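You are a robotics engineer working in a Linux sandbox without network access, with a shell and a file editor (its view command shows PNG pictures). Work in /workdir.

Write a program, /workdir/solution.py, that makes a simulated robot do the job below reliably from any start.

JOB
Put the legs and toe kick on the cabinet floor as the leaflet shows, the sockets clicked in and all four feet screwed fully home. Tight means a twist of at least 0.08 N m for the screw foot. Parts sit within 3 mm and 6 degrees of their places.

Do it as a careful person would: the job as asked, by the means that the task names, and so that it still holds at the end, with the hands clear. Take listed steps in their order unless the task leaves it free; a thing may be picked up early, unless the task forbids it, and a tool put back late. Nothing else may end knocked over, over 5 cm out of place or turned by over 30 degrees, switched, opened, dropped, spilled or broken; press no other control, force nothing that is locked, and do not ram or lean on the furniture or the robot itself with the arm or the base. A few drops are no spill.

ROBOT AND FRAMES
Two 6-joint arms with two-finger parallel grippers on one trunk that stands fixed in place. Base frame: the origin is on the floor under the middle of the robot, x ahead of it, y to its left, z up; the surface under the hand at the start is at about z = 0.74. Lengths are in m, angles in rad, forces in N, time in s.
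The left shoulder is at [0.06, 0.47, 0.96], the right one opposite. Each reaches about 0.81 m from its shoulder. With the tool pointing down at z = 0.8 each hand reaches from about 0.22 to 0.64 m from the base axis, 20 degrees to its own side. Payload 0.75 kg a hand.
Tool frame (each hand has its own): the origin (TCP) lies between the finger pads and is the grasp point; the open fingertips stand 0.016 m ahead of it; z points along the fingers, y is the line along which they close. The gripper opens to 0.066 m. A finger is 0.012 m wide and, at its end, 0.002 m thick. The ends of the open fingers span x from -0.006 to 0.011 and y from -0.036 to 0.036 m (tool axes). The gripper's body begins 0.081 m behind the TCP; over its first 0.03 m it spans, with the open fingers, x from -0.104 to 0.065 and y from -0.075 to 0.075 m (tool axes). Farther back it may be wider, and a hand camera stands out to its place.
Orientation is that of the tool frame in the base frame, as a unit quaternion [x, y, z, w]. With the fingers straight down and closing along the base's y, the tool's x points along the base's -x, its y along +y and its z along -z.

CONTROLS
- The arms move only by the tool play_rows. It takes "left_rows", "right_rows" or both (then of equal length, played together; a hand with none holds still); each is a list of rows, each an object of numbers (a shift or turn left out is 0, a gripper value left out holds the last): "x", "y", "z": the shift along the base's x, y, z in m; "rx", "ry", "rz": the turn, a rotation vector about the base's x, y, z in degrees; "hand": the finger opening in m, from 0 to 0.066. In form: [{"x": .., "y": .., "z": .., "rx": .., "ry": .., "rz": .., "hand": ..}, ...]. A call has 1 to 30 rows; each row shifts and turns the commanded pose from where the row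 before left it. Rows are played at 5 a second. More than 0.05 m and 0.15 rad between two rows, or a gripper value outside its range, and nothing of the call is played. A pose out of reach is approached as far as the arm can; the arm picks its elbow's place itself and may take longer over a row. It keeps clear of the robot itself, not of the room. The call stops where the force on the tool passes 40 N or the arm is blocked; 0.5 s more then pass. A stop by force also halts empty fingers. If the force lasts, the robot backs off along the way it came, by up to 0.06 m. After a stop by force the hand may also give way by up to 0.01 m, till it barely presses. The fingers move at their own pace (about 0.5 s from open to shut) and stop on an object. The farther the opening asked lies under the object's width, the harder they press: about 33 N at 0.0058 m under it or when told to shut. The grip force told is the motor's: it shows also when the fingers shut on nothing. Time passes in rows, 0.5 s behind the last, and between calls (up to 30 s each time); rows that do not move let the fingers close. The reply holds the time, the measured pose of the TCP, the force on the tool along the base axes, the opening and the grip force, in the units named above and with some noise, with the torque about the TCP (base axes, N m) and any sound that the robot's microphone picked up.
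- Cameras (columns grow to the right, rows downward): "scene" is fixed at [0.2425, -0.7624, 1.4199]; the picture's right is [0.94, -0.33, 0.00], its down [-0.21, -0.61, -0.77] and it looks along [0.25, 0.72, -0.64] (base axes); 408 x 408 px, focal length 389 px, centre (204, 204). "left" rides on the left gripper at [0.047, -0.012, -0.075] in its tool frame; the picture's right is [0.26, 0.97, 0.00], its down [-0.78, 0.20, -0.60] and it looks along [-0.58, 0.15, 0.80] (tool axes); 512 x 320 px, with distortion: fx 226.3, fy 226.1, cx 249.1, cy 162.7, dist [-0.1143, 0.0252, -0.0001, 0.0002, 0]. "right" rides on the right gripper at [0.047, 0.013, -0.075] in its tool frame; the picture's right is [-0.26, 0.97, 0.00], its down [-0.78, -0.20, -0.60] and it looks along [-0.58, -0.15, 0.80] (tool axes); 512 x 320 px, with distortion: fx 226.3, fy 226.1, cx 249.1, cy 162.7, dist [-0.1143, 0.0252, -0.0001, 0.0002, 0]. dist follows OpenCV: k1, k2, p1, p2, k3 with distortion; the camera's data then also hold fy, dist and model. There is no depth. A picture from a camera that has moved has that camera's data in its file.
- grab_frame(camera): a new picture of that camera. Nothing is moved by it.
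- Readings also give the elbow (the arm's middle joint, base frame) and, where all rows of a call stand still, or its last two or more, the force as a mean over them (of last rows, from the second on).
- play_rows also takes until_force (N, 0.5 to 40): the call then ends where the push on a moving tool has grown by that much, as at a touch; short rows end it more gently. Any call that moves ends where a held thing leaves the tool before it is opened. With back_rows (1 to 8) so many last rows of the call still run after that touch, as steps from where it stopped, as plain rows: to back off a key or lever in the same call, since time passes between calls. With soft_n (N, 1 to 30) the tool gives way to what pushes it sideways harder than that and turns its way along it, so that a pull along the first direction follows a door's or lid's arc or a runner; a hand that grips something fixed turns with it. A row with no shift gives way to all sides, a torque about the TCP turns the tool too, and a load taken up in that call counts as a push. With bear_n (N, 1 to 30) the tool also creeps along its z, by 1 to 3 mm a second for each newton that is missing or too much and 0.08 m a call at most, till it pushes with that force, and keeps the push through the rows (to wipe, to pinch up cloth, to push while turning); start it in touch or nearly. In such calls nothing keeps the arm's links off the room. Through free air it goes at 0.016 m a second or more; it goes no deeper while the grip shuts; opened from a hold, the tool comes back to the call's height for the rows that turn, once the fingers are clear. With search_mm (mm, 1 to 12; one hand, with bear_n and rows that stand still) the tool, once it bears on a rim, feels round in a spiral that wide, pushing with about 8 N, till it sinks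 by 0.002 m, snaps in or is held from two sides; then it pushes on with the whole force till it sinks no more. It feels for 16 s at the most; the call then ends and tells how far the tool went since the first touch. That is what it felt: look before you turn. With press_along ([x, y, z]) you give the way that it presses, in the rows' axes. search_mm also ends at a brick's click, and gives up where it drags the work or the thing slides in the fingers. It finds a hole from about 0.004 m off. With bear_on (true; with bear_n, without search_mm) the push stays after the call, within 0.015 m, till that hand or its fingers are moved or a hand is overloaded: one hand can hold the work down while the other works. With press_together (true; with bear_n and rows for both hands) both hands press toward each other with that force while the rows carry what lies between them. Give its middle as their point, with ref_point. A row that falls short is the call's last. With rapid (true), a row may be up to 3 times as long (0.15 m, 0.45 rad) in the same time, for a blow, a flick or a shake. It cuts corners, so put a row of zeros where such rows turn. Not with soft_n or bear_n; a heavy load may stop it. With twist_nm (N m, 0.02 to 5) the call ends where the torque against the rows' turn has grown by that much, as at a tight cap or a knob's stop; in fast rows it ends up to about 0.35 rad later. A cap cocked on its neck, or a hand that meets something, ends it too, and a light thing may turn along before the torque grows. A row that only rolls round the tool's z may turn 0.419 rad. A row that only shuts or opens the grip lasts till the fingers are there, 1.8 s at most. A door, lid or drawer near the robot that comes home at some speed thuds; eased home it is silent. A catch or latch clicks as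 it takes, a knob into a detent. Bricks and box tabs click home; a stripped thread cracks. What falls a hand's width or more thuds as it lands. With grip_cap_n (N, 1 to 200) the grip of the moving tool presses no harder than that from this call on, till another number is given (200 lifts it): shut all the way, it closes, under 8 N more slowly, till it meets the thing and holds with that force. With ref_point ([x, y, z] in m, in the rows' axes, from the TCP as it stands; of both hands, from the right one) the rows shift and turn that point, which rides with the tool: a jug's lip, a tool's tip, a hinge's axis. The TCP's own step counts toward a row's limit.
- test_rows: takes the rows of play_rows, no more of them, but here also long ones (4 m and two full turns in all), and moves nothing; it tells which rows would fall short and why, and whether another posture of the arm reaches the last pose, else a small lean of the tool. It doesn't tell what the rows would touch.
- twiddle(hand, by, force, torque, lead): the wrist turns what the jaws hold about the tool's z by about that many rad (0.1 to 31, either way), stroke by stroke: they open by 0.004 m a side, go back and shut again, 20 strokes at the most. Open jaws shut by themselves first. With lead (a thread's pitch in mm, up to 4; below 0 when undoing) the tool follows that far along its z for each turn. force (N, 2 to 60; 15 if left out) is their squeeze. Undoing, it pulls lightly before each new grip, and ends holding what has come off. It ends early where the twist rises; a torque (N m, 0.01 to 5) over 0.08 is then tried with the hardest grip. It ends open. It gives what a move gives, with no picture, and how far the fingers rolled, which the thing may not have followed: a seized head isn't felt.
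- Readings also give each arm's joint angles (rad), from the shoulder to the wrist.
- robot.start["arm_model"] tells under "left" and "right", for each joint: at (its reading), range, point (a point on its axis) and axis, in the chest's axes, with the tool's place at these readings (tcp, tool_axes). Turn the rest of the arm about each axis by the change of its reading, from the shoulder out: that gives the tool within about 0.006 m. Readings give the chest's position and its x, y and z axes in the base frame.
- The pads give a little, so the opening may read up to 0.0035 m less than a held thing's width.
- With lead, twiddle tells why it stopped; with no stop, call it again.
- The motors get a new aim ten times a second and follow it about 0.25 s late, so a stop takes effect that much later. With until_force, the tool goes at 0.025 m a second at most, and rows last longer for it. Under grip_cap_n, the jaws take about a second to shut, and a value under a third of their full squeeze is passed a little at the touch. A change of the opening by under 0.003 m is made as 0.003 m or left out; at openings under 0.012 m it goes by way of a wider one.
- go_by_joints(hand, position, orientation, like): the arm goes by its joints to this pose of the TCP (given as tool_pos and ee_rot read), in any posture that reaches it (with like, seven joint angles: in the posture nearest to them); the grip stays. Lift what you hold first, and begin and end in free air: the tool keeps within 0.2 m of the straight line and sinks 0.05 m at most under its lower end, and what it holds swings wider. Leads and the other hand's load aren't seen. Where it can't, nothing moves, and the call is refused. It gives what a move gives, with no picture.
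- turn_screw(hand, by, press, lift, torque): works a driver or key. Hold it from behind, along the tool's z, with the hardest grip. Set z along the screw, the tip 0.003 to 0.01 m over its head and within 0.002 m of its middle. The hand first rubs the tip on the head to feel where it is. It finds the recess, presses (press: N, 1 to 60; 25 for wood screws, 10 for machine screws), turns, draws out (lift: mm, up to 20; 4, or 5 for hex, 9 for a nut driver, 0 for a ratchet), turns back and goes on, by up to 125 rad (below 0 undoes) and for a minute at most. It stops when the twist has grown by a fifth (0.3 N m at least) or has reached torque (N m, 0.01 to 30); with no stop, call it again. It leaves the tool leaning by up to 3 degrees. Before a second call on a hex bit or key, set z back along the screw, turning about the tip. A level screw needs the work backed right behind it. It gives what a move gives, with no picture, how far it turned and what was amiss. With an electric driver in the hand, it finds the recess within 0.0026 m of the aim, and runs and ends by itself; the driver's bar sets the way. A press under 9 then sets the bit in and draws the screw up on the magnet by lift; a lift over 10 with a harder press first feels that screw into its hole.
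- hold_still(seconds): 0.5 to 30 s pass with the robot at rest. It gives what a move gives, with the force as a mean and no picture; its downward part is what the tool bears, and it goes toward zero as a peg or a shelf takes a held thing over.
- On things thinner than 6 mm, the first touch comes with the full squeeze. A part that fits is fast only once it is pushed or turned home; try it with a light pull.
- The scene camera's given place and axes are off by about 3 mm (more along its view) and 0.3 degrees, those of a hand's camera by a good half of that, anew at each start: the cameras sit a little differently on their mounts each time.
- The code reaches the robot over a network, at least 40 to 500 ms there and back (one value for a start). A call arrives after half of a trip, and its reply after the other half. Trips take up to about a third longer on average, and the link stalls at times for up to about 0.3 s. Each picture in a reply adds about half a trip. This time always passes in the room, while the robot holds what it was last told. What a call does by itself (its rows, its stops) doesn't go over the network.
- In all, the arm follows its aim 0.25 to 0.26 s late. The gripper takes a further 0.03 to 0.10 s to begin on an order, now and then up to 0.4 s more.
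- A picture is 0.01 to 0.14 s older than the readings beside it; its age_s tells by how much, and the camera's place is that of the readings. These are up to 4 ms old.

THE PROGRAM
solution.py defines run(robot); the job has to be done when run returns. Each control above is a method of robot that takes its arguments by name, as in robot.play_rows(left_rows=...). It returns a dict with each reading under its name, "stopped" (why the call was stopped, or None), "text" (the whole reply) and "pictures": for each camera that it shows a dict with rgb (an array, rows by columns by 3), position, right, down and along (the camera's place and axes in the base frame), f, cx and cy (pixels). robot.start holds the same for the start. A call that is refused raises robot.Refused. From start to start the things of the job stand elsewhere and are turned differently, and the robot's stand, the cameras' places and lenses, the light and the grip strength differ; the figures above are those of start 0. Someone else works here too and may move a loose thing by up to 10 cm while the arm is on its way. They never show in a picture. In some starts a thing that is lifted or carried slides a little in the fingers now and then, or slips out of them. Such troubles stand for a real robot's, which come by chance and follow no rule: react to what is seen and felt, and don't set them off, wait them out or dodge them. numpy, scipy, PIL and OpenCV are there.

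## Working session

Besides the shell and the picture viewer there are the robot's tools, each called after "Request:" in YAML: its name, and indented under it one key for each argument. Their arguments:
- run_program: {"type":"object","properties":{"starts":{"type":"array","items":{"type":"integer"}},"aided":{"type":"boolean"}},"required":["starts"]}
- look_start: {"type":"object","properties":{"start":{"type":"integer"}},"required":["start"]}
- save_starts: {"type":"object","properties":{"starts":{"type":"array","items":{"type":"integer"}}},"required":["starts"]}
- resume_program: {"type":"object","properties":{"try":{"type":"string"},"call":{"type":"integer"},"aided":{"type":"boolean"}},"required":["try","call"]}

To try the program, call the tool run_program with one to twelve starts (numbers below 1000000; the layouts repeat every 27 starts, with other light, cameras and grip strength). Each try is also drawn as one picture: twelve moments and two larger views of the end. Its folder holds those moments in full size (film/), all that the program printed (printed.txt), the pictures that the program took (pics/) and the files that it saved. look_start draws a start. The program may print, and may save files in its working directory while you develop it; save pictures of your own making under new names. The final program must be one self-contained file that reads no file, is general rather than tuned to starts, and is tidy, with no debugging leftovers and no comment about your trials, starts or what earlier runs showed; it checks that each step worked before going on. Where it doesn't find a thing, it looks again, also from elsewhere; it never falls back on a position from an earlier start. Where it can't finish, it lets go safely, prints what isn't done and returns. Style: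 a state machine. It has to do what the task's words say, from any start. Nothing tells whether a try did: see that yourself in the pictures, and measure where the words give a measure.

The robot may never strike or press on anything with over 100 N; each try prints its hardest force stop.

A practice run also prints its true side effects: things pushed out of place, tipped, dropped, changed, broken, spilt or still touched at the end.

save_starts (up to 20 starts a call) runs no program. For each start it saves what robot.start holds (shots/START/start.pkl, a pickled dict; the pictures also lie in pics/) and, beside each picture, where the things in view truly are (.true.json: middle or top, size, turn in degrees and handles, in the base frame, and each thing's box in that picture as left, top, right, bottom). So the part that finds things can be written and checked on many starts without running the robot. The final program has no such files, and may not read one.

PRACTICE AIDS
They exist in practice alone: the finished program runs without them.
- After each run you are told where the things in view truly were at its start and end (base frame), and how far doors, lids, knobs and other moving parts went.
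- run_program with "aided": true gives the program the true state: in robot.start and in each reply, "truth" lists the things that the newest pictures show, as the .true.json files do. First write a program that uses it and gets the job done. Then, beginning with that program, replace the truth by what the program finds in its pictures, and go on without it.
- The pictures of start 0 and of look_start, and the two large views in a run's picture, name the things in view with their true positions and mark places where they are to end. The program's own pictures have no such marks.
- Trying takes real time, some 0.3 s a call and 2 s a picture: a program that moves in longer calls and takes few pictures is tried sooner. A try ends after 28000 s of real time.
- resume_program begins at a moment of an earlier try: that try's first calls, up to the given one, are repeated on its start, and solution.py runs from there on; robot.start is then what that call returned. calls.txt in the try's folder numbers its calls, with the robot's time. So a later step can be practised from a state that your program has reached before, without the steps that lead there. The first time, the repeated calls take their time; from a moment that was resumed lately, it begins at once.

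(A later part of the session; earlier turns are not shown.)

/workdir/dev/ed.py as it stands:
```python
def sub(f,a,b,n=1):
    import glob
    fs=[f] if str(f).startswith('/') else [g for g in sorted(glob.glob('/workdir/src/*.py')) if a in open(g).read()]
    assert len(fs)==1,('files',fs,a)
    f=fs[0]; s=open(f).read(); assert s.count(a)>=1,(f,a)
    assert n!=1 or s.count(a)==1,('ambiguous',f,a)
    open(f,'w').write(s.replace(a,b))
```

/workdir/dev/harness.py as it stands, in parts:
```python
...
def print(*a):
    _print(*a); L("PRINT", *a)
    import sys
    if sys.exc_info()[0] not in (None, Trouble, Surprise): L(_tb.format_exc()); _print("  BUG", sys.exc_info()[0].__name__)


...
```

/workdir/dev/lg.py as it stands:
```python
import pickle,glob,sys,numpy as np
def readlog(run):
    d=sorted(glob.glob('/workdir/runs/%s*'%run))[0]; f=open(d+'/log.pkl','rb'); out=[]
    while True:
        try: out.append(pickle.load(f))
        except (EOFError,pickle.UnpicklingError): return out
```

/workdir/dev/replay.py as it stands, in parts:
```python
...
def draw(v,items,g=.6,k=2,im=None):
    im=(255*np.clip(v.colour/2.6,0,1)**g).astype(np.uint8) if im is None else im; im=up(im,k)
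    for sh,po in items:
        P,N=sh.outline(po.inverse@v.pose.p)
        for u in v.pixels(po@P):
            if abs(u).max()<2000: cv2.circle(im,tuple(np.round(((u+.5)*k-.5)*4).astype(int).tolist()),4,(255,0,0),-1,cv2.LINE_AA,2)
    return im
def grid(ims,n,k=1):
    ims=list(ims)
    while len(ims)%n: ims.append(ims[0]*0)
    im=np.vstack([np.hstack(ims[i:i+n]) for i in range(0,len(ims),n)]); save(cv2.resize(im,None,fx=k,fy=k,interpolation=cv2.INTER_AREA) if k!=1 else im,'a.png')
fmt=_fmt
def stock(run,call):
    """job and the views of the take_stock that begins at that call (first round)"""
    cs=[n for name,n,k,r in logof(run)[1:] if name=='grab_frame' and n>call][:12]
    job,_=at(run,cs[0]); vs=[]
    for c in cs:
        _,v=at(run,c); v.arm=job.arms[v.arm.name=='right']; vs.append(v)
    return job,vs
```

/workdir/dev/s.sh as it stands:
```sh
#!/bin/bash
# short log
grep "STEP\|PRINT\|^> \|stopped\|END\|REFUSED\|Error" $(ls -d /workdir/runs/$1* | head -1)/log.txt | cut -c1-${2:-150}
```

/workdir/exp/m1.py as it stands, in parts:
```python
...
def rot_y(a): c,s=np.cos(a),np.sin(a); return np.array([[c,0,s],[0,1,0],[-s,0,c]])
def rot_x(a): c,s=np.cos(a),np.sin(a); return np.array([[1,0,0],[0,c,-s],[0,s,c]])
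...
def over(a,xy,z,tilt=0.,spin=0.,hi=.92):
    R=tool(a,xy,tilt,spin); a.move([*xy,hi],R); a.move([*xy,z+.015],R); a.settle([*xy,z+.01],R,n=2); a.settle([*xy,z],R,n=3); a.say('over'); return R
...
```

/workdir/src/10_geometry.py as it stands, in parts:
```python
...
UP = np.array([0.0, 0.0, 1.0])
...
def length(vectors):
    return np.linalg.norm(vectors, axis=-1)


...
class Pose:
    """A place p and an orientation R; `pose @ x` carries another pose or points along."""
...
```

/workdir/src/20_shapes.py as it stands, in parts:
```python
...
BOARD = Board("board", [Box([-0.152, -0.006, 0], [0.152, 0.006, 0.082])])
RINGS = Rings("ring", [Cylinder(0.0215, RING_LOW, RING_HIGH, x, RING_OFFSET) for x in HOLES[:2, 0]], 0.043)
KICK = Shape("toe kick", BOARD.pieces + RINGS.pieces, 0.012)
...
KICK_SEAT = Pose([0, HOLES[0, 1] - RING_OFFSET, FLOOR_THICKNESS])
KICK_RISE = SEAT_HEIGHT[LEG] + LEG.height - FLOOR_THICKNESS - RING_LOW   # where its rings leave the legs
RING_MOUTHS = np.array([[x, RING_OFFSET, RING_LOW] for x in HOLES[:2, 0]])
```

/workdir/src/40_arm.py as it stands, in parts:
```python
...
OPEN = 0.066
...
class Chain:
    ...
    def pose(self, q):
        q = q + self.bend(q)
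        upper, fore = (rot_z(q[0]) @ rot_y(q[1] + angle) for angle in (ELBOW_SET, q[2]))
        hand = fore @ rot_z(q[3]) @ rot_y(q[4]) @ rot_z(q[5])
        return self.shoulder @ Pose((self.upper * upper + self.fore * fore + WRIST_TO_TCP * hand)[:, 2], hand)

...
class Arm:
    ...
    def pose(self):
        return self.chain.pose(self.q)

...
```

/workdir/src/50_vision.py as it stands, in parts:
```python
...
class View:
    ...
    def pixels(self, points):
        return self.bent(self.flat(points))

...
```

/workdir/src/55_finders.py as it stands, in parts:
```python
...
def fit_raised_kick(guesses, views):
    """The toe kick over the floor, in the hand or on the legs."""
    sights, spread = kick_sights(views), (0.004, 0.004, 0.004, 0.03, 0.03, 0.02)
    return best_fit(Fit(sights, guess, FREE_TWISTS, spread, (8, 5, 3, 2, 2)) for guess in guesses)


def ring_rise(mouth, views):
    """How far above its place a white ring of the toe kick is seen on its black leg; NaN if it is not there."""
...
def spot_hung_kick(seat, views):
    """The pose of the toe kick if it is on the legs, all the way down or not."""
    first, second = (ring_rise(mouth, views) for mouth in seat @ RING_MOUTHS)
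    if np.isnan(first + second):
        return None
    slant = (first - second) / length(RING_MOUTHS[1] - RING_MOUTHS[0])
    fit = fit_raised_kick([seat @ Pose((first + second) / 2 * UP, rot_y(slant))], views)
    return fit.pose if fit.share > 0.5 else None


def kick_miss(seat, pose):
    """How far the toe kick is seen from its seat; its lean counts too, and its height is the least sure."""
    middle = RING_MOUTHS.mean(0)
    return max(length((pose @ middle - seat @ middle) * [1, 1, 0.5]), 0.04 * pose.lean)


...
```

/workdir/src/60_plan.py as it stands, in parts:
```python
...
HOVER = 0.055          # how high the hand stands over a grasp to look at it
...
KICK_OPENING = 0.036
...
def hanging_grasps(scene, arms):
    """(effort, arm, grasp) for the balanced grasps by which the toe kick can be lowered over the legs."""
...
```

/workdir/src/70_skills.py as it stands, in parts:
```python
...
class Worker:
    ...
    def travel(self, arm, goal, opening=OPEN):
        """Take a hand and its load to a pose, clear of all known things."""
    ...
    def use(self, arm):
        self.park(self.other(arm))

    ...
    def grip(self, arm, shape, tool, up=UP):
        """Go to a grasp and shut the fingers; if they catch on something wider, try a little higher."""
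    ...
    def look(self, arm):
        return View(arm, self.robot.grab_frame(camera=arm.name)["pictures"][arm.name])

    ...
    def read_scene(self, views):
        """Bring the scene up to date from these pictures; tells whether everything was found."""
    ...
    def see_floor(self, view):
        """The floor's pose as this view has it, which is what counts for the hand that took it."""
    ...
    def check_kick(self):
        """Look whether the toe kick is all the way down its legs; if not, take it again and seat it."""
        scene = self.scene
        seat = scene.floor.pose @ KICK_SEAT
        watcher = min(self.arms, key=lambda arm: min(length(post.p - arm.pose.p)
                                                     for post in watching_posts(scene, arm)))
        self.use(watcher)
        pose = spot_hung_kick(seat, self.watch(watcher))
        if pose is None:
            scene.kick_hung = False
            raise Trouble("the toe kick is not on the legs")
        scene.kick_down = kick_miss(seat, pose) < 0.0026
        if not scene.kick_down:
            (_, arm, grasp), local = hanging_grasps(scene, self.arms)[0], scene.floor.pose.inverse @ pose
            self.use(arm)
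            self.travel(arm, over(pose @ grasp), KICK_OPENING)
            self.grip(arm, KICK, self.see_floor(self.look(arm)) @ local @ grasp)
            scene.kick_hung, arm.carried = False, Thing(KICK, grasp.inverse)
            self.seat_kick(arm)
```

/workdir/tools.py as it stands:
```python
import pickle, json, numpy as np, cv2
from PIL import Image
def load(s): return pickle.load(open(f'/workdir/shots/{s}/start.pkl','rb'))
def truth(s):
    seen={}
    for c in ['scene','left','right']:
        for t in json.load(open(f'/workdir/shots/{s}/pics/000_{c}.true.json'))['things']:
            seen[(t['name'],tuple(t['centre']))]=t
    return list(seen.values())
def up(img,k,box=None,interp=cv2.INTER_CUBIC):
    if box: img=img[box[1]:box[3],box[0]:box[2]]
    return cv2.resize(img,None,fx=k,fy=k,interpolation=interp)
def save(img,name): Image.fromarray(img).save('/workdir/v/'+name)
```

View /workdir/runs/075_start90/film.png

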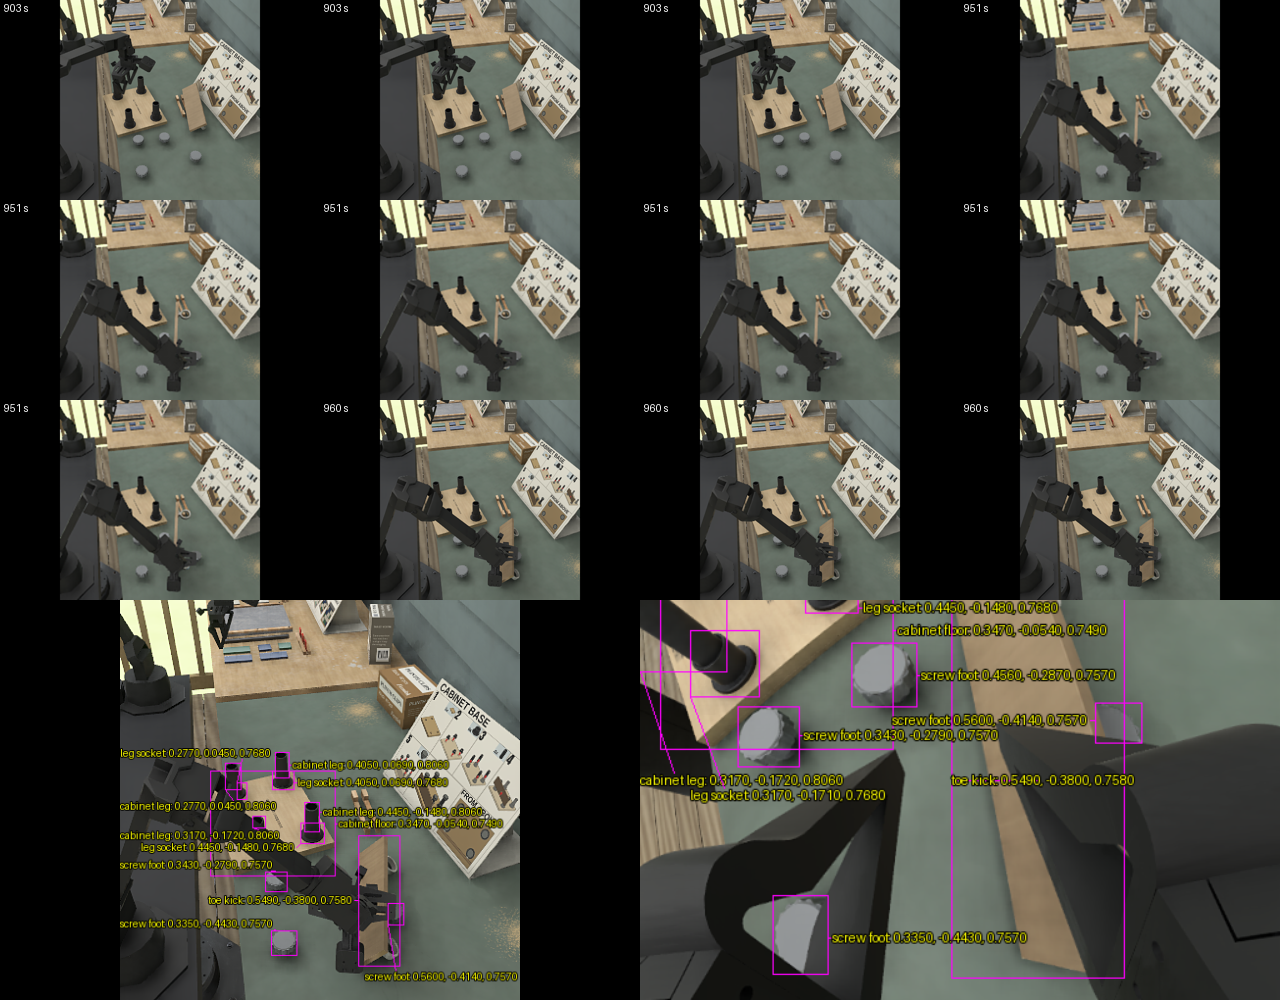

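Request:
run_program:
  starts: [102,103,104,105,106,107,108,109,110,111,112,113]
  aided: true

```text
start 102: the program ran to its end; ended at 1123 s after 455 calls; force stops 1, the hardest at 40 N; side effects: none; picture: runs/076_start102/film.png
truly, at the start (base frame, m): cabinet floor middle [0.344, -0.004, 0.749], turned -87.0 degrees; cabinet leg middle [0.447, 0.191, 0.782], turned -106.0 degrees; cabinet leg middle [0.503, 0.282, 0.782], turned -101.0 degrees; cabinet leg middle [0.312, -0.362, 0.782], turned -136.0 degrees; cabinet leg middle [0.365, -0.218, 0.782], turned -129.0 degrees; toe kick middle [0.611, -0.042, 0.781], turned 93.0 degrees; leg socket middle [0.297, 0.418, 0.76], turned 98.0 degrees; leg socket middle [0.289, 0.217, 0.76], turned 23.0 degrees; leg socket middle [0.4, 0.394, 0.76], turned 96.0 degrees; leg socket middle [0.533, 0.188, 0.76], turned 108.0 degrees; screw foot middle [0.455, -0.214, 0.757], turned 82.0 degrees; screw foot middle [0.411, -0.302, 0.757], turned -63.0 degrees; screw foot middle [0.645, -0.254, 0.757], turned 107.0 degrees; screw foot middle [0.432, -0.412, 0.757], turned -94.0 degrees
truly, at the end (base frame, m): cabinet floor middle [0.344, -0.006, 0.749], turned -87.0 degrees; cabinet leg middle [0.419, 0.108, 0.806], turned 169.0 degrees; cabinet leg middle [0.289, 0.101, 0.806], turned -136.0 degrees; cabinet leg middle [0.429, -0.113, 0.806], turned -40.0 degrees; cabinet leg middle [0.3, -0.119, 0.806], turned -98.0 degrees; toe kick middle [0.284, -0.01, 0.799], turned -87.0 degrees; leg socket middle [0.429, -0.112, 0.768], turned 95.0 degrees; leg socket middle [0.289, 0.102, 0.768], turned 13.0 degrees; leg socket middle [0.299, -0.118, 0.768], turned 44.0 degrees;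 leg socket middle [0.419, 0.107, 0.768], turned 18.0 degrees; screw foot middle [0.455, -0.214, 0.757], turned 82.0 degrees; screw foot middle [0.411, -0.302, 0.757], turned -63.0 degrees; screw foot middle [0.519, -0.284, 0.757], turned 93.0 degrees; screw foot middle [0.432, -0.412, 0.757], turned -94.0 degrees
KICK: the toe kick slipped out of the right hand
troubles 1 calls 455

start 103: the program ran to its end; ended at 1134 s after 442 calls; force stops 0; side effects: none; picture: runs/076_start103/film.png
truly, at the start (base frame, m): cabinet floor middle [0.413, -0.048, 0.749], turned -94.0 degrees; cabinet leg middle [0.446, 0.236, 0.782], turned 66.0 degrees; cabinet leg middle [0.304, 0.197, 0.782], turned -88.0 degrees; cabinet leg middle [0.452, -0.521, 0.782], turned -148.0 degrees; cabinet leg middle [0.502, -0.255, 0.782], turned 54.0 degrees; toe kick middle [0.621, -0.08, 0.781], turned -90.0 degrees; leg socket middle [0.538, 0.317, 0.76], turned -127.0 degrees; leg socket middle [0.355, 0.338, 0.76], turned 165.0 degrees; leg socket middle [0.447, 0.308, 0.76], turned -106.0 degrees; leg socket middle [0.523, 0.224, 0.76], turned -84.0 degrees; screw foot middle [0.451, -0.326, 0.757], turned 11.0 degrees; screw foot middle [0.377, -0.405, 0.757], turned -70.0 degrees; screw foot middle [0.603, -0.298, 0.757], turned -117.0 degrees; screw foot middle [0.311, -0.254, 0.757], turned 67.0 degrees
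truly, at the end (base frame, m): cabinet floor middle [0.362, -0.003, 0.749], turned -88.0 degrees; cabinet leg middle [0.438, 0.109, 0.806], turned -21.0 degrees; cabinet leg middle [0.309, 0.105, 0.806], turned -96.0 degrees; cabinet leg middle [0.317, -0.115, 0.806], turned -69.0 degrees; cabinet leg middle [0.445, -0.111, 0.806], turned 146.0 degrees; toe kick middle [0.303, -0.005, 0.799], turned -88.0 degrees; leg socket middle [0.445, -0.111, 0.768], turned -115.0 degrees; leg socket middle [0.438, 0.109, 0.768], turned 72.0 degrees; leg socket middle [0.315, -0.115, 0.768], turned -94.0 degrees; leg socket middle [0.308, 0.105, 0.768], turned -118.0 degrees; screw foot middle [0.434, -0.318, 0.757], turned 18.0 degrees; screw foot middle [0.377, -0.405, 0.757], turned -70.0 degrees; screw foot middle [0.591, -0.349, 0.757], turned -105.0 degrees; screw foot middle [0.311, -0.254, 0.757], turned 67.0 degrees
KICK: the toe kick slipped out of the right hand
troubles 1 calls 442

start 104: the program ran to its end; ended at 1236 s after 533 calls; force stops 2, the hardest at 40 N; side effects: none; picture: runs/076_start104/film.png
truly, at the start (base frame, m): cabinet floor middle [0.399, -0.019, 0.749], turned -94.0 degrees; cabinet leg middle [0.508, 0.326, 0.782], turned -126.0 degrees; cabinet leg middle [0.642, 0.299, 0.782], turned -31.0 degrees; cabinet leg middle [0.661, -0.276, 0.782], turned 48.0 degrees; cabinet leg middle [0.56, -0.294, 0.782], turned 93.0 degrees; toe kick middle [0.621, 0.02, 0.781], turned -90.0 degrees; leg socket middle [0.617, 0.374, 0.76], turned 117.0 degrees; leg socket middle [0.324, 0.356, 0.76], turned -159.0 degrees; leg socket middle [0.519, 0.23, 0.76], turned -93.0 degrees; leg socket middle [0.519, 0.439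, 0.76], turned -74.0 degrees; screw foot middle [0.356, -0.301, 0.757], turned 127.0 degrees; screw foot middle [0.505, -0.376, 0.757], turned 133.0 degrees; screw foot middle [0.6, -0.183, 0.757], turned -176.0 degrees; screw foot middle [0.489, -0.254, 0.757], turned -44.0 degrees
truly, at the end (base frame, m): cabinet floor middle [0.382, -0.005, 0.749], turned -95.0 degrees; cabinet leg middle [0.472, 0.097, 0.806], turned 120.0 degrees; cabinet leg middle [0.343, 0.109, 0.806], turned -78.0 degrees; cabinet leg middle [0.323, -0.11, 0.806], turned 85.0 degrees; cabinet leg middle [0.452, -0.122, 0.806], turned -169.0 degrees; toe kick middle [0.323, 0.0, 0.799], turned -95.0 degrees; leg socket middle [0.452, -0.122, 0.768], turned 151.0 degrees; leg socket middle [0.323, -0.11, 0.768], turned 152.0 degrees; leg socket middle [0.343, 0.109, 0.768], turned -133.0 degrees; leg socket middle [0.472, 0.098, 0.768], turned 153.0 degrees; screw foot middle [0.356, -0.301, 0.757], turned 127.0 degrees; screw foot middle [0.505, -0.376, 0.757], turned 133.0 degrees; screw foot middle [0.6, -0.183, 0.757], turned -176.0 degrees; screw foot middle [0.489, -0.254, 0.757], turned -44.0 degrees
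SOCKETS: the socket is not where it was
KICK: the toe kick slipped out of the left hand
troubles 2 calls 533

start 105: the program ran to its end; ended at 1142 s after 462 calls; force stops 0; side effects: none; picture: runs/076_start105/film.png
truly, at the start (base frame, m): cabinet floor middle [0.413, -0.007, 0.749], turned -86.0 degrees; cabinet leg middle [0.529, 0.286, 0.782], turned 62.0 degrees; cabinet leg middle [0.688, 0.039, 0.782], turned -141.0 degrees; cabinet leg middle [0.489, -0.337, 0.782], turned 41.0 degrees; cabinet leg middle [0.585, -0.349, 0.782], turned 115.0 degrees; toe kick middle [0.621, -0.03, 0.781], turned -90.0 degrees; leg socket middle [0.548, 0.367, 0.76], turned -142.0 degrees; leg socket middle [0.357, 0.217, 0.76], turned -57.0 degrees; leg socket middle [0.374, 0.418, 0.76], turned 45.0 degrees; leg socket middle [0.322, 0.326, 0.76], turned -83.0 degrees; screw foot middle [0.337, -0.359, 0.757], turned 91.0 degrees; screw foot middle [0.559, -0.229, 0.757], turned 16.0 degrees; screw foot middle [0.463, -0.446, 0.757], turned 96.0 degrees; screw foot middle [0.426, -0.23, 0.757], turned 107.0 degrees
truly, at the end (base frame, m): cabinet floor middle [0.368, 0.004, 0.749], turned -83.0 degrees; cabinet leg middle [0.433, 0.123, 0.806], turned -35.0 degrees; cabinet leg middle [0.305, 0.106, 0.806], turned -18.0 degrees; cabinet leg middle [0.461, -0.096, 0.806], turned 157.0 degrees; cabinet leg middle [0.333, -0.112, 0.806], turned 176.0 degrees; toe kick middle [0.309, -0.004, 0.799], turned -83.0 degrees; leg socket middle [0.433, 0.123, 0.768], turned 175.0 degrees; leg socket middle [0.304, 0.106, 0.768], turned -79.0 degrees; leg socket middle [0.461, -0.095, 0.768], turned 62.0 degrees; leg socket middle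 [0.332, -0.112, 0.768], turned -107.0 degrees; screw foot middle [0.337, -0.359, 0.757], turned 91.0 degrees; screw foot middle [0.503, -0.252, 0.757], turned 17.0 degrees; screw foot middle [0.463, -0.446, 0.757], turned 96.0 degrees; screw foot middle [0.426, -0.23, 0.757], turned 107.0 degrees
KICK: the toe kick slipped out of the right hand
troubles 1 calls 462

start 106: the program ran to its end; ended at 1308 s after 534 calls; force stops 0; side effects: none; picture: runs/076_start106/film.png
truly, at the start (base frame, m): cabinet floor middle [0.412, -0.08, 0.749], turned -2.0 degrees; cabinet leg middle [0.659, 0.268, 0.782], turned -163.0 degrees; cabinet leg middle [0.462, 0.268, 0.782], turned -83.0 degrees; cabinet leg middle [0.606, -0.232, 0.782], turned 54.0 degrees; cabinet leg middle [0.569, -0.431, 0.782], turned -22.0 degrees; toe kick middle [0.621, -0.03, 0.781], turned -90.0 degrees; leg socket middle [0.572, 0.223, 0.76], turned 34.0 degrees; leg socket middle [0.403, 0.385, 0.76], turned -169.0 degrees; leg socket middle [0.363, 0.272, 0.76], turned -121.0 degrees; leg socket middle [0.391, 0.11, 0.76], turned 117.0 degrees; screw foot middle [0.32, -0.3, 0.757], turned 47.0 degrees; screw foot middle [0.312, -0.4, 0.757], turned 97.0 degrees; screw foot middle [0.501, -0.297, 0.757], turned 114.0 degrees; screw foot middle [0.581, -0.319, 0.757], turned -31.0 degrees
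truly, at the end (base frame, m): cabinet floor middle [0.373, -0.022, 0.749], turned -75.0 degrees; cabinet leg middle [0.297, 0.072, 0.806], turned -133.0 degrees; cabinet leg middle [0.423, 0.105, 0.806], turned -163.0 degrees; cabinet leg middle [0.353, -0.141, 0.806], turned 75.0 degrees; cabinet leg middle [0.478, -0.108, 0.806], turned 102.0 degrees; toe kick middle [0.315, -0.036, 0.799], turned -75.0 degrees; leg socket middle [0.353, -0.141, 0.768], turned 8.0 degrees; leg socket middle [0.478, -0.108, 0.768], turned -153.0 degrees; leg socket middle [0.297, 0.072, 0.768], turned 107.0 degrees; leg socket middle [0.423, 0.104, 0.768], turned 43.0 degrees; screw foot middle [0.32, -0.3, 0.757], turned 47.0 degrees; screw foot middle [0.312, -0.4, 0.757], turned 97.0 degrees; screw foot middle [0.527, -0.297, 0.757], turned 119.0 degrees; screw foot middle [0.581, -0.319, 0.757], turned -31.0 degrees
KICK: the toe kick slipped out of the right hand
troubles 1 calls 534

start 107: the program ran to its end; ended at 1070 s after 475 calls; force stops 0; side effects: none; picture: runs/076_start107/film.png
truly, at the start (base frame, m): cabinet floor middle [0.406, -0.077, 0.749], turned -92.0 degrees; cabinet leg middle [0.312, 0.144, 0.782], turned 88.0 degrees; cabinet leg middle [0.371, 0.175, 0.782], turned 11.0 degrees; cabinet leg middle [0.613, -0.278, 0.782], turned -2.0 degrees; cabinet leg middle [0.535, -0.371, 0.782], turned 112.0 degrees; toe kick middle [0.639, 0.01, 0.781], turned 87.0 degrees; leg socket middle [0.464, 0.178, 0.76], turned 96.0 degrees; leg socket middle [0.372, 0.297, 0.76], turned -151.0 degrees; leg socket middle [0.724, 0.242, 0.76], turned 17.0 degrees; leg socket middle [0.536, 0.298, 0.76], turned 68.0 degrees;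 screw foot middle [0.398, -0.535, 0.757], turned 13.0 degrees; screw foot middle [0.407, -0.399, 0.757], turned -15.0 degrees; screw foot middle [0.486, -0.3, 0.757], turned -72.0 degrees; screw foot middle [0.345, -0.29, 0.757], turned -146.0 degrees
truly, at the end (base frame, m): cabinet floor middle [0.334, -0.052, 0.749], turned -84.0 degrees; cabinet leg middle [0.273, 0.053, 0.806], turned 29.0 degrees; cabinet leg middle [0.401, 0.067, 0.806], turned -57.0 degrees; cabinet leg middle [0.297, -0.165, 0.806], turned 46.0 degrees; cabinet leg middle [0.426, -0.152, 0.806], turned -130.0 degrees; toe kick middle [0.275, -0.057, 0.799], turned -84.0 degrees; leg socket middle [0.272, 0.052, 0.768], turned 84.0 degrees; leg socket middle [0.296, -0.166, 0.768], turned 177.0 degrees; leg socket middle [0.401, 0.067, 0.768], turned 30.0 degrees; leg socket middle [0.425, -0.152, 0.768], turned 97.0 degrees; screw foot middle [0.398, -0.535, 0.757], turned 13.0 degrees; screw foot middle [0.407, -0.399, 0.757], turned -15.0 degrees; screw foot middle [0.486, -0.3, 0.757], turned -72.0 degrees; screw foot middle [0.345, -0.29, 0.757], turned -146.0 degrees
KICK: the toe kick slipped out of the right hand
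troubles 1 calls 475

start 108: the program ran to its end; ended at 1059 s after 476 calls; force stops 1, the hardest at 40 N; side effects: none; picture: runs/076_start108/film.png
truly, at the start (base frame, m): cabinet floor middle [0.408, 0.037, 0.749], turned -101.0 degrees; cabinet leg middle [0.629, 0.429, 0.782], turned -72.0 degrees; cabinet leg middle [0.47, 0.452, 0.782], turned -34.0 degrees; cabinet leg middle [0.721, -0.28, 0.782], turned -111.0 degrees; cabinet leg middle [0.453, -0.429, 0.782], turned 62.0 degrees; toe kick middle [0.617, 0.027, 0.781], turned 88.0 degrees; leg socket middle [0.403, 0.329, 0.76], turned 139.0 degrees; leg socket middle [0.627, 0.292, 0.76], turned 30.0 degrees; leg socket middle [0.302, 0.388, 0.76], turned -102.0 degrees; leg socket middle [0.511, 0.27, 0.76], turned -166.0 degrees; screw foot middle [0.532, -0.268, 0.757], turned -169.0 degrees; screw foot middle [0.332, -0.361, 0.757], turned -41.0 degrees; screw foot middle [0.413, -0.222, 0.757], turned -118.0 degrees; screw foot middle [0.329, -0.244, 0.757], turned -93.0 degrees
truly, at the end (base frame, m): cabinet floor middle [0.405, 0.039, 0.749], turned -100.0 degrees; cabinet leg middle [0.503, 0.134, 0.806], turned 166.0 degrees; cabinet leg middle [0.375, 0.157, 0.806], turned -109.0 degrees; cabinet leg middle [0.337, -0.06, 0.806], turned 41.0 degrees; cabinet leg middle [0.465, -0.083, 0.806], turned 161.0 degrees; toe kick middle [0.346, 0.051, 0.799], turned -100.0 degrees; leg socket middle [0.337, -0.06, 0.768], turned 93.0 degrees; leg socket middle [0.465, -0.083, 0.768], turned 27.0 degrees; leg socket middle [0.503, 0.134, 0.768], turned 151.0 degrees; leg socket middle [0.375, 0.156, 0.768], turned 146.0 degrees; screw foot middle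 [0.532, -0.268, 0.757], turned -169.0 degrees; screw foot middle [0.332, -0.361, 0.757], turned -41.0 degrees; screw foot middle [0.413, -0.222, 0.757], turned -118.0 degrees; screw foot middle [0.329, -0.244, 0.757], turned -93.0 degrees
KICK: the toe kick slipped out of the right hand
troubles 1 calls 476

start 109: the program ran to its end; ended at 1219 s after 521 calls; force stops 0; side effects: none; picture: runs/076_start109/film.png
truly, at the start (base frame, m): cabinet floor middle [0.411, 0.032, 0.749], turned -94.0 degrees; cabinet leg middle [0.43, 0.315, 0.782], turned -47.0 degrees; cabinet leg middle [0.7, 0.186, 0.782], turned 9.0 degrees; cabinet leg middle [0.364, -0.226, 0.782], turned -89.0 degrees; cabinet leg middle [0.612, -0.189, 0.782], turned 178.0 degrees; toe kick middle [0.621, 0.02, 0.781], turned -90.0 degrees; leg socket middle [0.353, 0.32, 0.76], turned -18.0 degrees; leg socket middle [0.402, 0.449, 0.76], turned -118.0 degrees; leg socket middle [0.549, 0.245, 0.76], turned -70.0 degrees; leg socket middle [0.678, 0.31, 0.76], turned 173.0 degrees; screw foot middle [0.38, -0.36, 0.757], turned -117.0 degrees; screw foot middle [0.463, -0.224, 0.757], turned 177.0 degrees; screw foot middle [0.298, -0.313, 0.757], turned -62.0 degrees; screw foot middle [0.539, -0.234, 0.757], turned 169.0 degrees
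truly, at the end (base frame, m): cabinet floor middle [0.356, 0.002, 0.749], turned -93.0 degrees; cabinet leg middle [0.44, 0.109, 0.806], turned -142.0 degrees; cabinet leg middle [0.311, 0.114, 0.806], turned -141.0 degrees; cabinet leg middle [0.43, -0.112, 0.806], turned -8.0 degrees; cabinet leg middle [0.301, -0.106, 0.806], turned -170.0 degrees; toe kick middle [0.295, 0.004, 0.799], turned -93.0 degrees; leg socket middle [0.311, 0.114, 0.768], turned -39.0 degrees; leg socket middle [0.43, -0.111, 0.768], turned -119.0 degrees; leg socket middle [0.441, 0.108, 0.768], turned -172.0 degrees; leg socket middle [0.301, -0.105, 0.768], turned 124.0 degrees; screw foot middle [0.38, -0.36, 0.757], turned -117.0 degrees; screw foot middle [0.463, -0.224, 0.757], turned 177.0 degrees; screw foot middle [0.298, -0.313, 0.757], turned -62.0 degrees; screw foot middle [0.539, -0.234, 0.757], turned 169.0 degrees
SOCKETS: the socket is not where it was
KICK: the toe kick slipped out of the left hand
troubles 2 calls 521

start 110: the program ran to its end; ended at 1217 s after 528 calls; force stops 0; side effects: none; picture: runs/076_start110/film.png
truly, at the start (base frame, m): cabinet floor middle [0.465, -0.06, 0.749], turned -93.0 degrees; cabinet leg middle [0.638, 0.159, 0.782], turned 177.0 degrees; cabinet leg middle [0.705, 0.171, 0.782], turned 70.0 degrees; cabinet leg middle [0.642, -0.373, 0.782], turned -80.0 degrees; cabinet leg middle [0.581, -0.427, 0.782], turned 30.0 degrees; toe kick middle [0.671, -0.13, 0.781], turned -90.0 degrees; leg socket middle [0.552, 0.34, 0.76], turned 172.0 degrees; leg socket middle [0.363, 0.185, 0.76], turned 145.0 degrees; leg socket middle [0.405, 0.309, 0.76], turned 110.0 degrees; leg socket middle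 [0.48, 0.213, 0.76], turned -179.0 degrees; screw foot middle [0.457, -0.454, 0.757], turned -130.0 degrees; screw foot middle [0.478, -0.3, 0.757], turned -82.0 degrees; screw foot middle [0.666, -0.523, 0.757], turned 162.0 degrees; screw foot middle [0.397, -0.279, 0.757], turned 174.0 degrees
truly, at the end (base frame, m): cabinet floor middle [0.382, -0.004, 0.749], turned -93.0 degrees; cabinet leg middle [0.469, 0.102, 0.806], turned 88.0 degrees; cabinet leg middle [0.339, 0.109, 0.806], turned -63.0 degrees; cabinet leg middle [0.326, -0.11, 0.806], turned -36.0 degrees; cabinet leg middle [0.455, -0.118, 0.806], turned 143.0 degrees; toe kick middle [0.322, 0.001, 0.799], turned -93.0 degrees; leg socket middle [0.468, 0.101, 0.768], turned 70.0 degrees; leg socket middle [0.338, 0.109, 0.768], turned 125.0 degrees; leg socket middle [0.455, -0.118, 0.768], turned 143.0 degrees; leg socket middle [0.325, -0.11, 0.768], turned 159.0 degrees; screw foot middle [0.457, -0.454, 0.757], turned -130.0 degrees; screw foot middle [0.478, -0.3, 0.757], turned -82.0 degrees; screw foot middle [0.666, -0.523, 0.757], turned 162.0 degrees; screw foot middle [0.397, -0.279, 0.757], turned 174.0 degrees
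KICK: the toe kick slipped out of the right hand
troubles 1 calls 528

start 111: the program ran to its end; ended at 996 s after 441 calls; force stops 0; side effects: none; picture: runs/076_start111/film.png
truly, at the start (base frame, m): cabinet floor middle [0.399, 0.023, 0.749], turned -89.0 degrees; cabinet leg middle [0.509, 0.34, 0.782], turned -134.0 degrees; cabinet leg middle [0.619, 0.395, 0.782], turned -179.0 degrees; cabinet leg middle [0.472, -0.265, 0.782], turned 87.0 degrees; cabinet leg middle [0.339, -0.303, 0.782], turned -152.0 degrees; toe kick middle [0.621, 0.02, 0.781], turned -90.0 degrees; leg socket middle [0.326, 0.276, 0.76], turned -72.0 degrees; leg socket middle [0.382, 0.38, 0.76], turned -32.0 degrees; leg socket middle [0.517, 0.239, 0.76], turned -107.0 degrees; leg socket middle [0.467, 0.447, 0.76], turned -93.0 degrees; screw foot middle [0.335, -0.207, 0.757], turned -104.0 degrees; screw foot middle [0.552, -0.348, 0.757], turned 103.0 degrees; screw foot middle [0.465, -0.2, 0.757], turned -75.0 degrees; screw foot middle [0.474, -0.349, 0.757], turned -52.0 degrees; leaflet middle [0.804, 0.086, 0.873], turned -84.0 degrees
truly, at the end (base frame, m): cabinet floor middle [0.372, 0.009, 0.749], turned -88.0 degrees; cabinet leg middle [0.448, 0.122, 0.806], turned 119.0 degrees; cabinet leg middle [0.318, 0.117, 0.806], turned 139.0 degrees; cabinet leg middle [0.456, -0.098, 0.806], turned 178.0 degrees; cabinet leg middle [0.326, -0.103, 0.806], turned -127.0 degrees; toe kick middle [0.311, 0.006, 0.799], turned -88.0 degrees; leg socket middle [0.318, 0.117, 0.768], turned -100.0 degrees; leg socket middle [0.326, -0.103, 0.768], turned -71.0 degrees; leg socket middle [0.448, 0.122, 0.768], turned 172.0 degrees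; leg socket middle [0.456, -0.098, 0.768], turned -98.0 degrees; screw foot middle [0.335, -0.207, 0.757], turned -104.0 degrees; screw foot middle [0.552, -0.348, 0.757], turned 103.0 degrees; screw foot middle [0.465, -0.2, 0.757], turned -75.0 degrees; screw foot middle [0.474, -0.349, 0.757], turned -52.0 degrees
KICK: the toe kick slipped out of the left hand
troubles 1 calls 441

start 112: the program ran to its end; ended at 1361 s after 560 calls; force stops 0; side effects: none; picture: runs/076_start112/film.png
truly, at the start (base frame, m): cabinet floor middle [0.411, -0.057, 0.749], turned 4.0 degrees; cabinet leg middle [0.471, 0.178, 0.782], turned -131.0 degrees; cabinet leg middle [0.484, 0.243, 0.782], turned -170.0 degrees; cabinet leg middle [0.344, -0.248, 0.782], turned 98.0 degrees; cabinet leg middle [0.689, -0.353, 0.782], turned 166.0 degrees; toe kick middle [0.629, -0.038, 0.781], turned 92.0 degrees; leg socket middle [0.62, 0.177, 0.76], turned 66.0 degrees; leg socket middle [0.368, 0.321, 0.76], turned -92.0 degrees; leg socket middle [0.587, 0.421, 0.76], turned 137.0 degrees; leg socket middle [0.341, 0.226, 0.76], turned 145.0 degrees; screw foot middle [0.46, -0.286, 0.757], turned 143.0 degrees; screw foot middle [0.282, -0.38, 0.757], turned -111.0 degrees; screw foot middle [0.592, -0.441, 0.757], turned 141.0 degrees; screw foot middle [0.388, -0.416, 0.757], turned 73.0 degrees
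truly, at the end (base frame, m): cabinet floor middle [0.338, 0.044, 0.749], turned -81.0 degrees; cabinet leg middle [0.401, 0.165, 0.806], turned -178.0 degrees; cabinet leg middle [0.272, 0.145, 0.806], turned 170.0 degrees; cabinet leg middle [0.307, -0.072, 0.806], turned 123.0 degrees; cabinet leg middle [0.435, -0.052, 0.806], turned -77.0 degrees; toe kick middle [0.28, 0.034, 0.799], turned -81.0 degrees; leg socket middle [0.272, 0.145, 0.768], turned -69.0 degrees; leg socket middle [0.306, -0.072, 0.768], turned -89.0 degrees; leg socket middle [0.435, -0.052, 0.768], turned 138.0 degrees; leg socket middle [0.4, 0.165, 0.768], turned 70.0 degrees; screw foot middle [0.445, -0.277, 0.757], turned 176.0 degrees; screw foot middle [0.282, -0.38, 0.757], turned -111.0 degrees; screw foot middle [0.592, -0.441, 0.757], turned 141.0 degrees; screw foot middle [0.388, -0.416, 0.757], turned 73.0 degrees
KICK: the toe kick slipped out of the right hand
KICK: the cabinet floor is not where it was
troubles 2 calls 560

start 113: the program ran to its end; ended at 1604 s after 535 calls; force stops 0; side effects: none; picture: runs/076_start113/film.png
truly, at the start (base frame, m): cabinet floor middle [0.417, -0.014, 0.749], turned -86.0 degrees; cabinet leg middle [0.422, 0.308, 0.782], turned 30.0 degrees; cabinet leg middle [0.542, 0.266, 0.782], turned 139.0 degrees; cabinet leg middle [0.447, -0.251, 0.782], turned 45.0 degrees; cabinet leg middle [0.538, -0.222, 0.782], turned 164.0 degrees; toe kick middle [0.621, 0.02, 0.781], turned -90.0 degrees; leg socket middle [0.618, 0.293, 0.76], turned -111.0 degrees; leg socket middle [0.408, 0.395, 0.76], turned -91.0 degrees; leg socket middle [0.578, 0.446, 0.76], turned -56.0 degrees; leg socket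 middle [0.459, 0.222, 0.76], turned 122.0 degrees; screw foot middle [0.642, -0.258, 0.757], turned 109.0 degrees; screw foot middle [0.617, -0.341, 0.757], turned -69.0 degrees; screw foot middle [0.36, -0.319, 0.757], turned 20.0 degrees; screw foot middle [0.35, -0.237, 0.757], turned 18.0 degrees
truly, at the end (base frame, m): cabinet floor middle [0.362, -0.003, 0.749], turned -87.0 degrees; cabinet leg middle [0.305, 0.105, 0.806], turned -4.0 degrees; cabinet leg middle [0.436, 0.111, 0.806], turned 44.0 degrees; cabinet leg middle [0.317, -0.115, 0.806], turned 82.0 degrees; cabinet leg middle [0.448, -0.109, 0.806], turned -105.0 degrees; toe kick middle [0.3, -0.005, 0.835], turned -87.0 degrees; leg socket middle [0.317, -0.115, 0.768], turned -155.0 degrees; leg socket middle [0.436, 0.111, 0.768], turned -167.0 degrees; leg socket middle [0.447, -0.109, 0.768], turned -61.0 degrees; leg socket middle [0.307, 0.105, 0.768], turned 86.0 degrees; screw foot middle [0.642, -0.258, 0.757], turned 109.0 degrees; screw foot middle [0.617, -0.341, 0.757], turned -69.0 degrees; screw foot middle [0.36, -0.319, 0.757], turned 20.0 degrees; screw foot middle [0.35, -0.237, 0.757], turned 18.0 degrees
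KICK: the toe kick slipped out of the left hand
KICK: the toe kick cannot be brought into reach
KICK: the toe kick cannot be brought into reach
KICK: the toe kick cannot be brought into reach
KICK: the toe kick cannot be brought into reach
KICK: the toe kick cannot be brought into reach
KICK: the toe kick cannot be brought into reach
troubles 7 calls 535
```

```bash
cd /workdir && awk '/STEP KICK/{f=1} f' runs/076_start113/log.txt | grep -v "=fit_part\|=fit_floor\|=lower\|=settle" | cut -c1-150 | head -44; for s in 104 109; do grep -B3 -A3 "PRINT SOCKETS" runs/076_start$s/log.txt | cut -c1-150; dev/s.sh 076_start$s 130 | grep -A5 "PRINT SOCKETS" | tail -1; done; grep -B8 "PRINT KICK: the cab" runs/076_start112/log.txt | cut -c1-150
```

```text
STEP KICK call 318 t786 cpu23
> slide_kick L <[-147.     0.    69.9] y-4.2 l40.3> <[-147.     0.    69.9] y-4.2 l40.3> [27] #318
  =fit_kick#320 <[603.5  21.7 740. ] y-89.8 l0.0> share 0.84 n 242
  =fit_kick#320 <[603.5  21.7 740. ] y-89.8 l0.0> share 0.84 n 244
  =fit_kick#323 <[604.1  20.7 740. ] y-89.6 l0.0> share 0.91 n 113
  =fit_kick#323 <[603.7  21.  740. ] y-89.8 l0.0> share 0.85 n 349
  > approach L <[603.1 168.  809.9] y-93.8 l40.3> [   0.    0. 1000.] #323
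STEP KICK call 329 t820 cpu24
> pick_kick L <[ 0.  0. 70.] y180.0 l10.0> <[ 0.  0. 70.] y180.0 l10.0> #329
  =fit_kick#332 <[603.1 272.1 740. ] y-90.2 l0.0> share 0.96 n 260
  =fit_kick#332 <[603.1 272.1 740. ] y-90.3 l0.0> share 0.96 n 261
  =fit_kick#334 <[603.4 270.9 740. ] y-90.2 l0.0> share 0.87 n 168
  =fit_kick#334 <[603.3 271.9 740. ] y-90.2 l0.0> share 0.92 n 427
  > approach L <[603.4 271.9 810. ] y89.8 l10.0> [   0.    0. 1000.] #334
> hang_kick L #338
  > watch_kick L #340
    =fit_raised_kick#345 <[282.4 -11.8 839.9] y-87.2 l5.0> share 0.79 n 296
    = <[282.4 -11.8 839.9] y-87.2 l5.0>
  PRINT forced drop
  #346 t871 l 7  p [280.4   1.7 890.9] F [-0.5  2.   4. ] M [-12.   2.   0.] o0.0 dropped
PRINT KICK: the toe kick slipped out of the left hand
STEP RECOVER call 346 t871 cpu25
> take_stock #350
  > read_scene [12] #380
    =ring_rise#380 30.6
    =ring_rise#380 41.0
    =fit_raised_kick#380 <[290.4 -13.4 795.2] y-87.2 l8.0> share 0.42 n 228
      =fit_kick#380 <[255.7  -0.8 740. ] y93.7 l0.0> share 0.44 n 219
      =fit_kick#380 <[256.1  -6.8 740. ] y-86.3 l0.0> share 0.49 n 216
      =fit_kick#380 <[299.9  38.  755.6] y94.8 l41.7> share 0.40 n 165
      =fit_kick#380 <[301.5  42.  755.8] y92.9 l43.1> share 0.44 n 185
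      =fit_kick#380 <[300.   31.8 754.7] y-83.6 l42.0> share 0.39 n 180
      =fit_kick#380 <[300.3  36.3 754.7] y-82.8 l44.5> share 0.37 n 178
      =fit_kick#380 <[408.7   0.9 752.4] y93.0 l89.1> share 0.59 n 740
      =fit_kick#380 <[408.7   0.8 752.6] y93.0 l89.0> share 0.58 n 715
      =fit_kick#380 <[490.6   5.1 751.2] y93.0 l89.2> share 0.59 n 721
      =fit_kick#380 <[490.5   5.2 751.2] y93.0 l89.0> share 0.58 n 693
      =fit_kick#380 <[490.5   5.2 751.1] y-87.0 l88.9> share 0.59 n 719
      =fit_kick#380 <[490.5   5.2 751.1] y-87.0 l88.9> share 0.59 n 717
      =fit_kick#380 <[408.7   0.8 752.7] y-87.0 l88.9> share 0.59 n 721
      =fit_kick#380 <[408.7   0.8 752.7] y-87.0 l88.8> share 0.59 n 719
      =fit_kick#380 <[339.1  -3.2 749.4] y-86.9 l72.6> share 0.39 n 299
      =fit_kick#380 <[339.6  -3.  750.2] y-86.9 l79.3> share 0.42 n 329
      =fit_kick#380 <[339.1  -3.1 749.5] y93.0 l75.0> share 0.28 n 315
    = True
STEP SOCKETS call 76 t241 cpu18
> pick L socket@<[512.3 225.3 738.7] y0.0 l0.0> <[512.3 225.3 778.7] y151.4 l0.0> #76
PRINT SOCKETS: the socket is not where it was
STEP RECOVER call 79 t259 cpu18
> take_stock #83
  > read_scene [12] #111
> insert L 0 #120
    =fit_part#97 <[502.  140.8 746.4] y-92.9 l0.1> share 0.76 n 67
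STEP SOCKETS call 97 t292 cpu18
> pick L socket@<[357.9 321.7 738.8] y0.0 l0.0> <[357.9 321.7 778.8] y152.9 l0.0> #97
PRINT SOCKETS: the socket is not where it was
STEP RECOVER call 100 t303 cpu18
> take_stock #104
  > read_scene [12] #132
> insert L 0 #141
  =fit_kick#444 <[ 535.3 -179.7  740. ] y105.5 l0.0> share 0.92 n 230
  =fit_kick#447 <[ 535.3 -181.4  740. ] y105.3 l0.0> share 0.89 n 179
  =fit_kick#447 <[ 535.  -179.9  740. ] y105.4 l0.0> share 0.84 n 381
  > approach R <[ 534.9 -179.9  810. ] y105.3 l0.0> [   0.    0. 1000.] #447
    =settle#451 1.2
> hang_kick R #453
  > watch_kick R #455
    =fit_floor#457 <[347.  -16.8 740.4] y-90.7 l0.2> share 0.16 n 58
PRINT KICK: the cabinet floor is not where it was
```

```bash
cd /workdir && cat > /tmp/a.py <<'E'
exec(open('/workdir/dev/replay.py').read())
run='076_start113'
job,vs=stock(run,350); sc=job.scene
for v in vs:
    for t in v.truth or []:
        if t['name']=='toe kick': tt=t
print(tt)
job.read_scene(vs)
seat=sc.floor.pose@KICK_SEAT; print(fmt(seat), KICK_RISE, RING_MOUTHS)
first, second = (ring_rise(m, vs) for m in seat @ RING_MOUTHS)
slant = (first - second) / length(RING_MOUTHS[1] - RING_MOUTHS[0])
mid=RING_MOUTHS.mean(0)
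for sl in (slant,0):
  for roll in (0,.1,.2,.3,-.1):
    R=rot_y(sl)@rot_x(roll)
    g=seat @ Pose((first + second) / 2 * UP+mid-R@mid, R)
    f=fit_raised_kick([g],vs); print(round(sl,3),roll,fmt(f.pose),round(f.share,2),round(f.count),((f.pose@RING_MOUTHS-seat@RING_MOUTHS)*1e3).ravel())
g=seat @ Pose((first + second) / 2 * UP, rot_y(slant)); f=fit_raised_kick([g],vs)
ims=[draw(v,[(BOARD,f.pose),(RINGS,f.pose)],k=1) for v in vs if (abs(v.pixels(seat.p[None])[0]-[256,160])<[250,170]).all()]
print(len(ims)); grid(ims[:6],2)
E
python /tmp/a.py
```

```text
{'name': 'toe kick', 'centre': [0.3, -0.005, 0.835], 'size': [0.304, 0.064, 0.082], 'yaw': -87.0, 'tilt': 21, 'foot_top_z': [0.785, 0.885]}
<[284.1  -5.7 758. ] y-87.0 l0.0> 0.04600000000000001 [[-0.1  0.   0. ]
 [ 0.1  0.   0. ]]
-0.047 0 <[290.5 -14.  795.2] y-87.2 l8.2> 0.41 224 [ 0.9 -5.4 32.9  0.3 -4.8 49.4]
-0.047 0.1 <[295.8 -16.1 788.6] y-87.0 l12.1> 0.34 179 [ 3.  -5.8 23.3  3.1 -4.3 48.7]
-0.047 0.2 <[298.6  -8.8 788.9] y-87.0 l12.9> 0.45 274 [ 3.8 -0.9 31.4  4.1 -0.5 44. ]
-0.047 0.3 <[298.7  -4.7 788.4] y-86.7 l20.8> 0.83 471 [-4.1  0.3 40.3 -2.8  0.4 40.8]
-0.047 -0.1 <[283.2 -12.7 796.7] y-87.8 l5.7> 0.29 156 [ 2.5 -4.1 27.3 -0.5 -3.4 46.3]
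0 0 <[290.2 -10.8 795.8] y-87.1 l7.3> 0.42 224 [ 0.6 -3.2 36.7  0.4 -3.  46.9]
0 0.1 <[298.4 -12.7 789.6] y-87.1 l13.2> 0.45 275 [ 4.2 -3.7 28.9  3.7 -2.9 47.5]
0 0.2 <[298.3  -5.4 788.7] y-86.7 l12.3> 0.48 285 [ 3.4 -0.  37.2  4.6  0.  37.7]
0 0.3 <[298.7  -4.6 788.4] y-86.7 l20.8> 0.83 469 [-4.1  0.3 40.3 -2.8  0.4 40.8]
0 -0.1 <[280.8  -2.4 797.6] y-88.7 l1.6> 0.31 158 [ 1.   2.1 39.3 -5.2  1.9 37.9]
4
```

View /workdir/v/a.png

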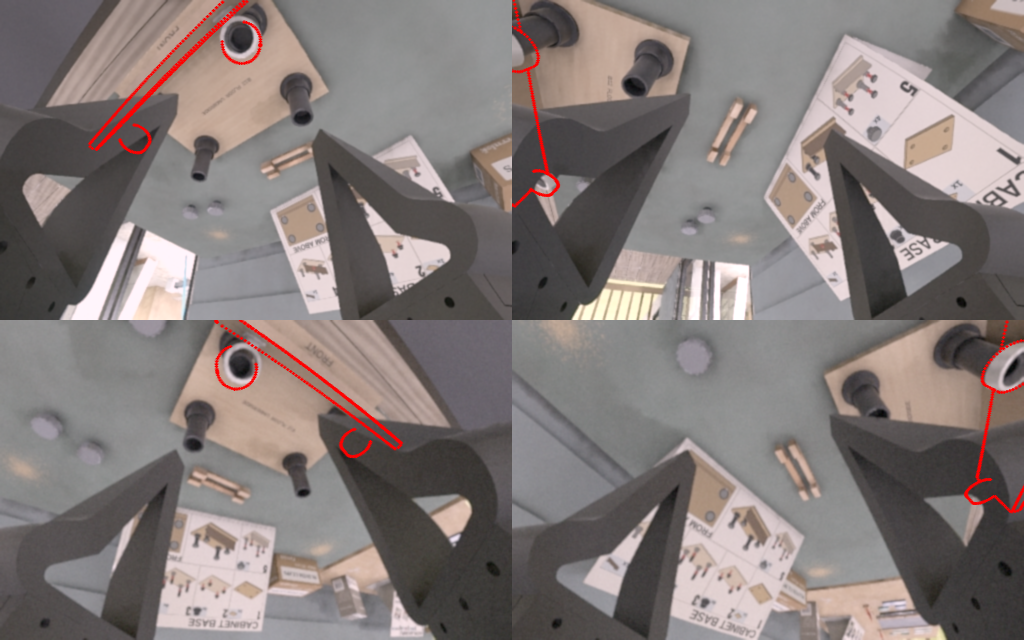

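```bash
cd /workdir && cat > /tmp/e.py <<'E'
exec(open('/workdir/dev/ed.py').read())
sub(0,'''    """The pose of the toe kick if it is on the legs, all the way down or not."""''','''    """The pose of the toe kick if it is on the legs: all the way down or not, upright or cocked."""''')
sub(0,'''    slant = (first - second) / length(RING_MOUTHS[1] - RING_MOUTHS[0])
    fit = fit_raised_kick([seat @ Pose((first + second) / 2 * UP, rot_y(slant))], views)
''','''    slant = (first - second) / length(RING_MOUTHS[1] - RING_MOUTHS[0])
    fit = fit_raised_kick([seat @ Pose(BETWEEN_RINGS + (first + second) / 2 * UP, R) @ Pose(-BETWEEN_RINGS)
                           for R in (rot_y(slant), rot_x(0.18), rot_x(0.35))], views)
''')
sub(0,'''    middle = RING_MOUTHS.mean(0)
    return max(length((pose @ middle - seat @ middle) * [1, 1, 0.5]), 0.04 * pose.lean)
''','''    return max(length((pose @ BETWEEN_RINGS - seat @ BETWEEN_RINGS) * [1, 1, 0.5]), 0.04 * pose.lean)
''')
sub(0,'''            (_, arm, grasp), local = hanging_grasps(scene, self.arms)[0], scene.floor.pose.inverse @ pose
            self.use(arm)
            self.travel(arm, over(pose @ grasp), KICK_OPENING)
            self.grip(arm, KICK, self.see_floor(self.look(arm)) @ local @ grasp)
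''','''            (_, arm, grasp), rise = hanging_grasps(scene, self.arms)[0], (pose @ BETWEEN_RINGS - seat @ BETWEEN_RINGS)[2]
            self.use(arm)
            self.travel(arm, over(seat @ grasp, rise + HOVER), min(KICK_OPENING + 0.06 * pose.lean, OPEN))
            self.grip(arm, KICK, over(self.see_floor(self.look(arm)) @ KICK_SEAT @ grasp, rise))
''')
E
python /tmp/e.py; tail -9 src/20_shapes.py
```

```text
# Where each kind of part ends up, over its hole in the floor's frame, and how deep it goes in.
SEAT_HEIGHT = {SOCKET: 0.008, LEG: 0.023, FOOT: 0.099}
SEAT_DEPTH = {SOCKET: 0.010, LEG: 0.026, FOOT: 0.009}
THREAD_LENGTH, THREAD_TURN = 0.009, 6 * np.pi
KICK_SEAT = Pose([0, HOLES[0, 1] - RING_OFFSET, FLOOR_THICKNESS])
KICK_RISE = SEAT_HEIGHT[LEG] + LEG.height - FLOOR_THICKNESS - RING_LOW   # where its rings leave the legs
RING_MOUTHS = np.array([[x, RING_OFFSET, RING_LOW] for x in HOLES[:2, 0]])
```

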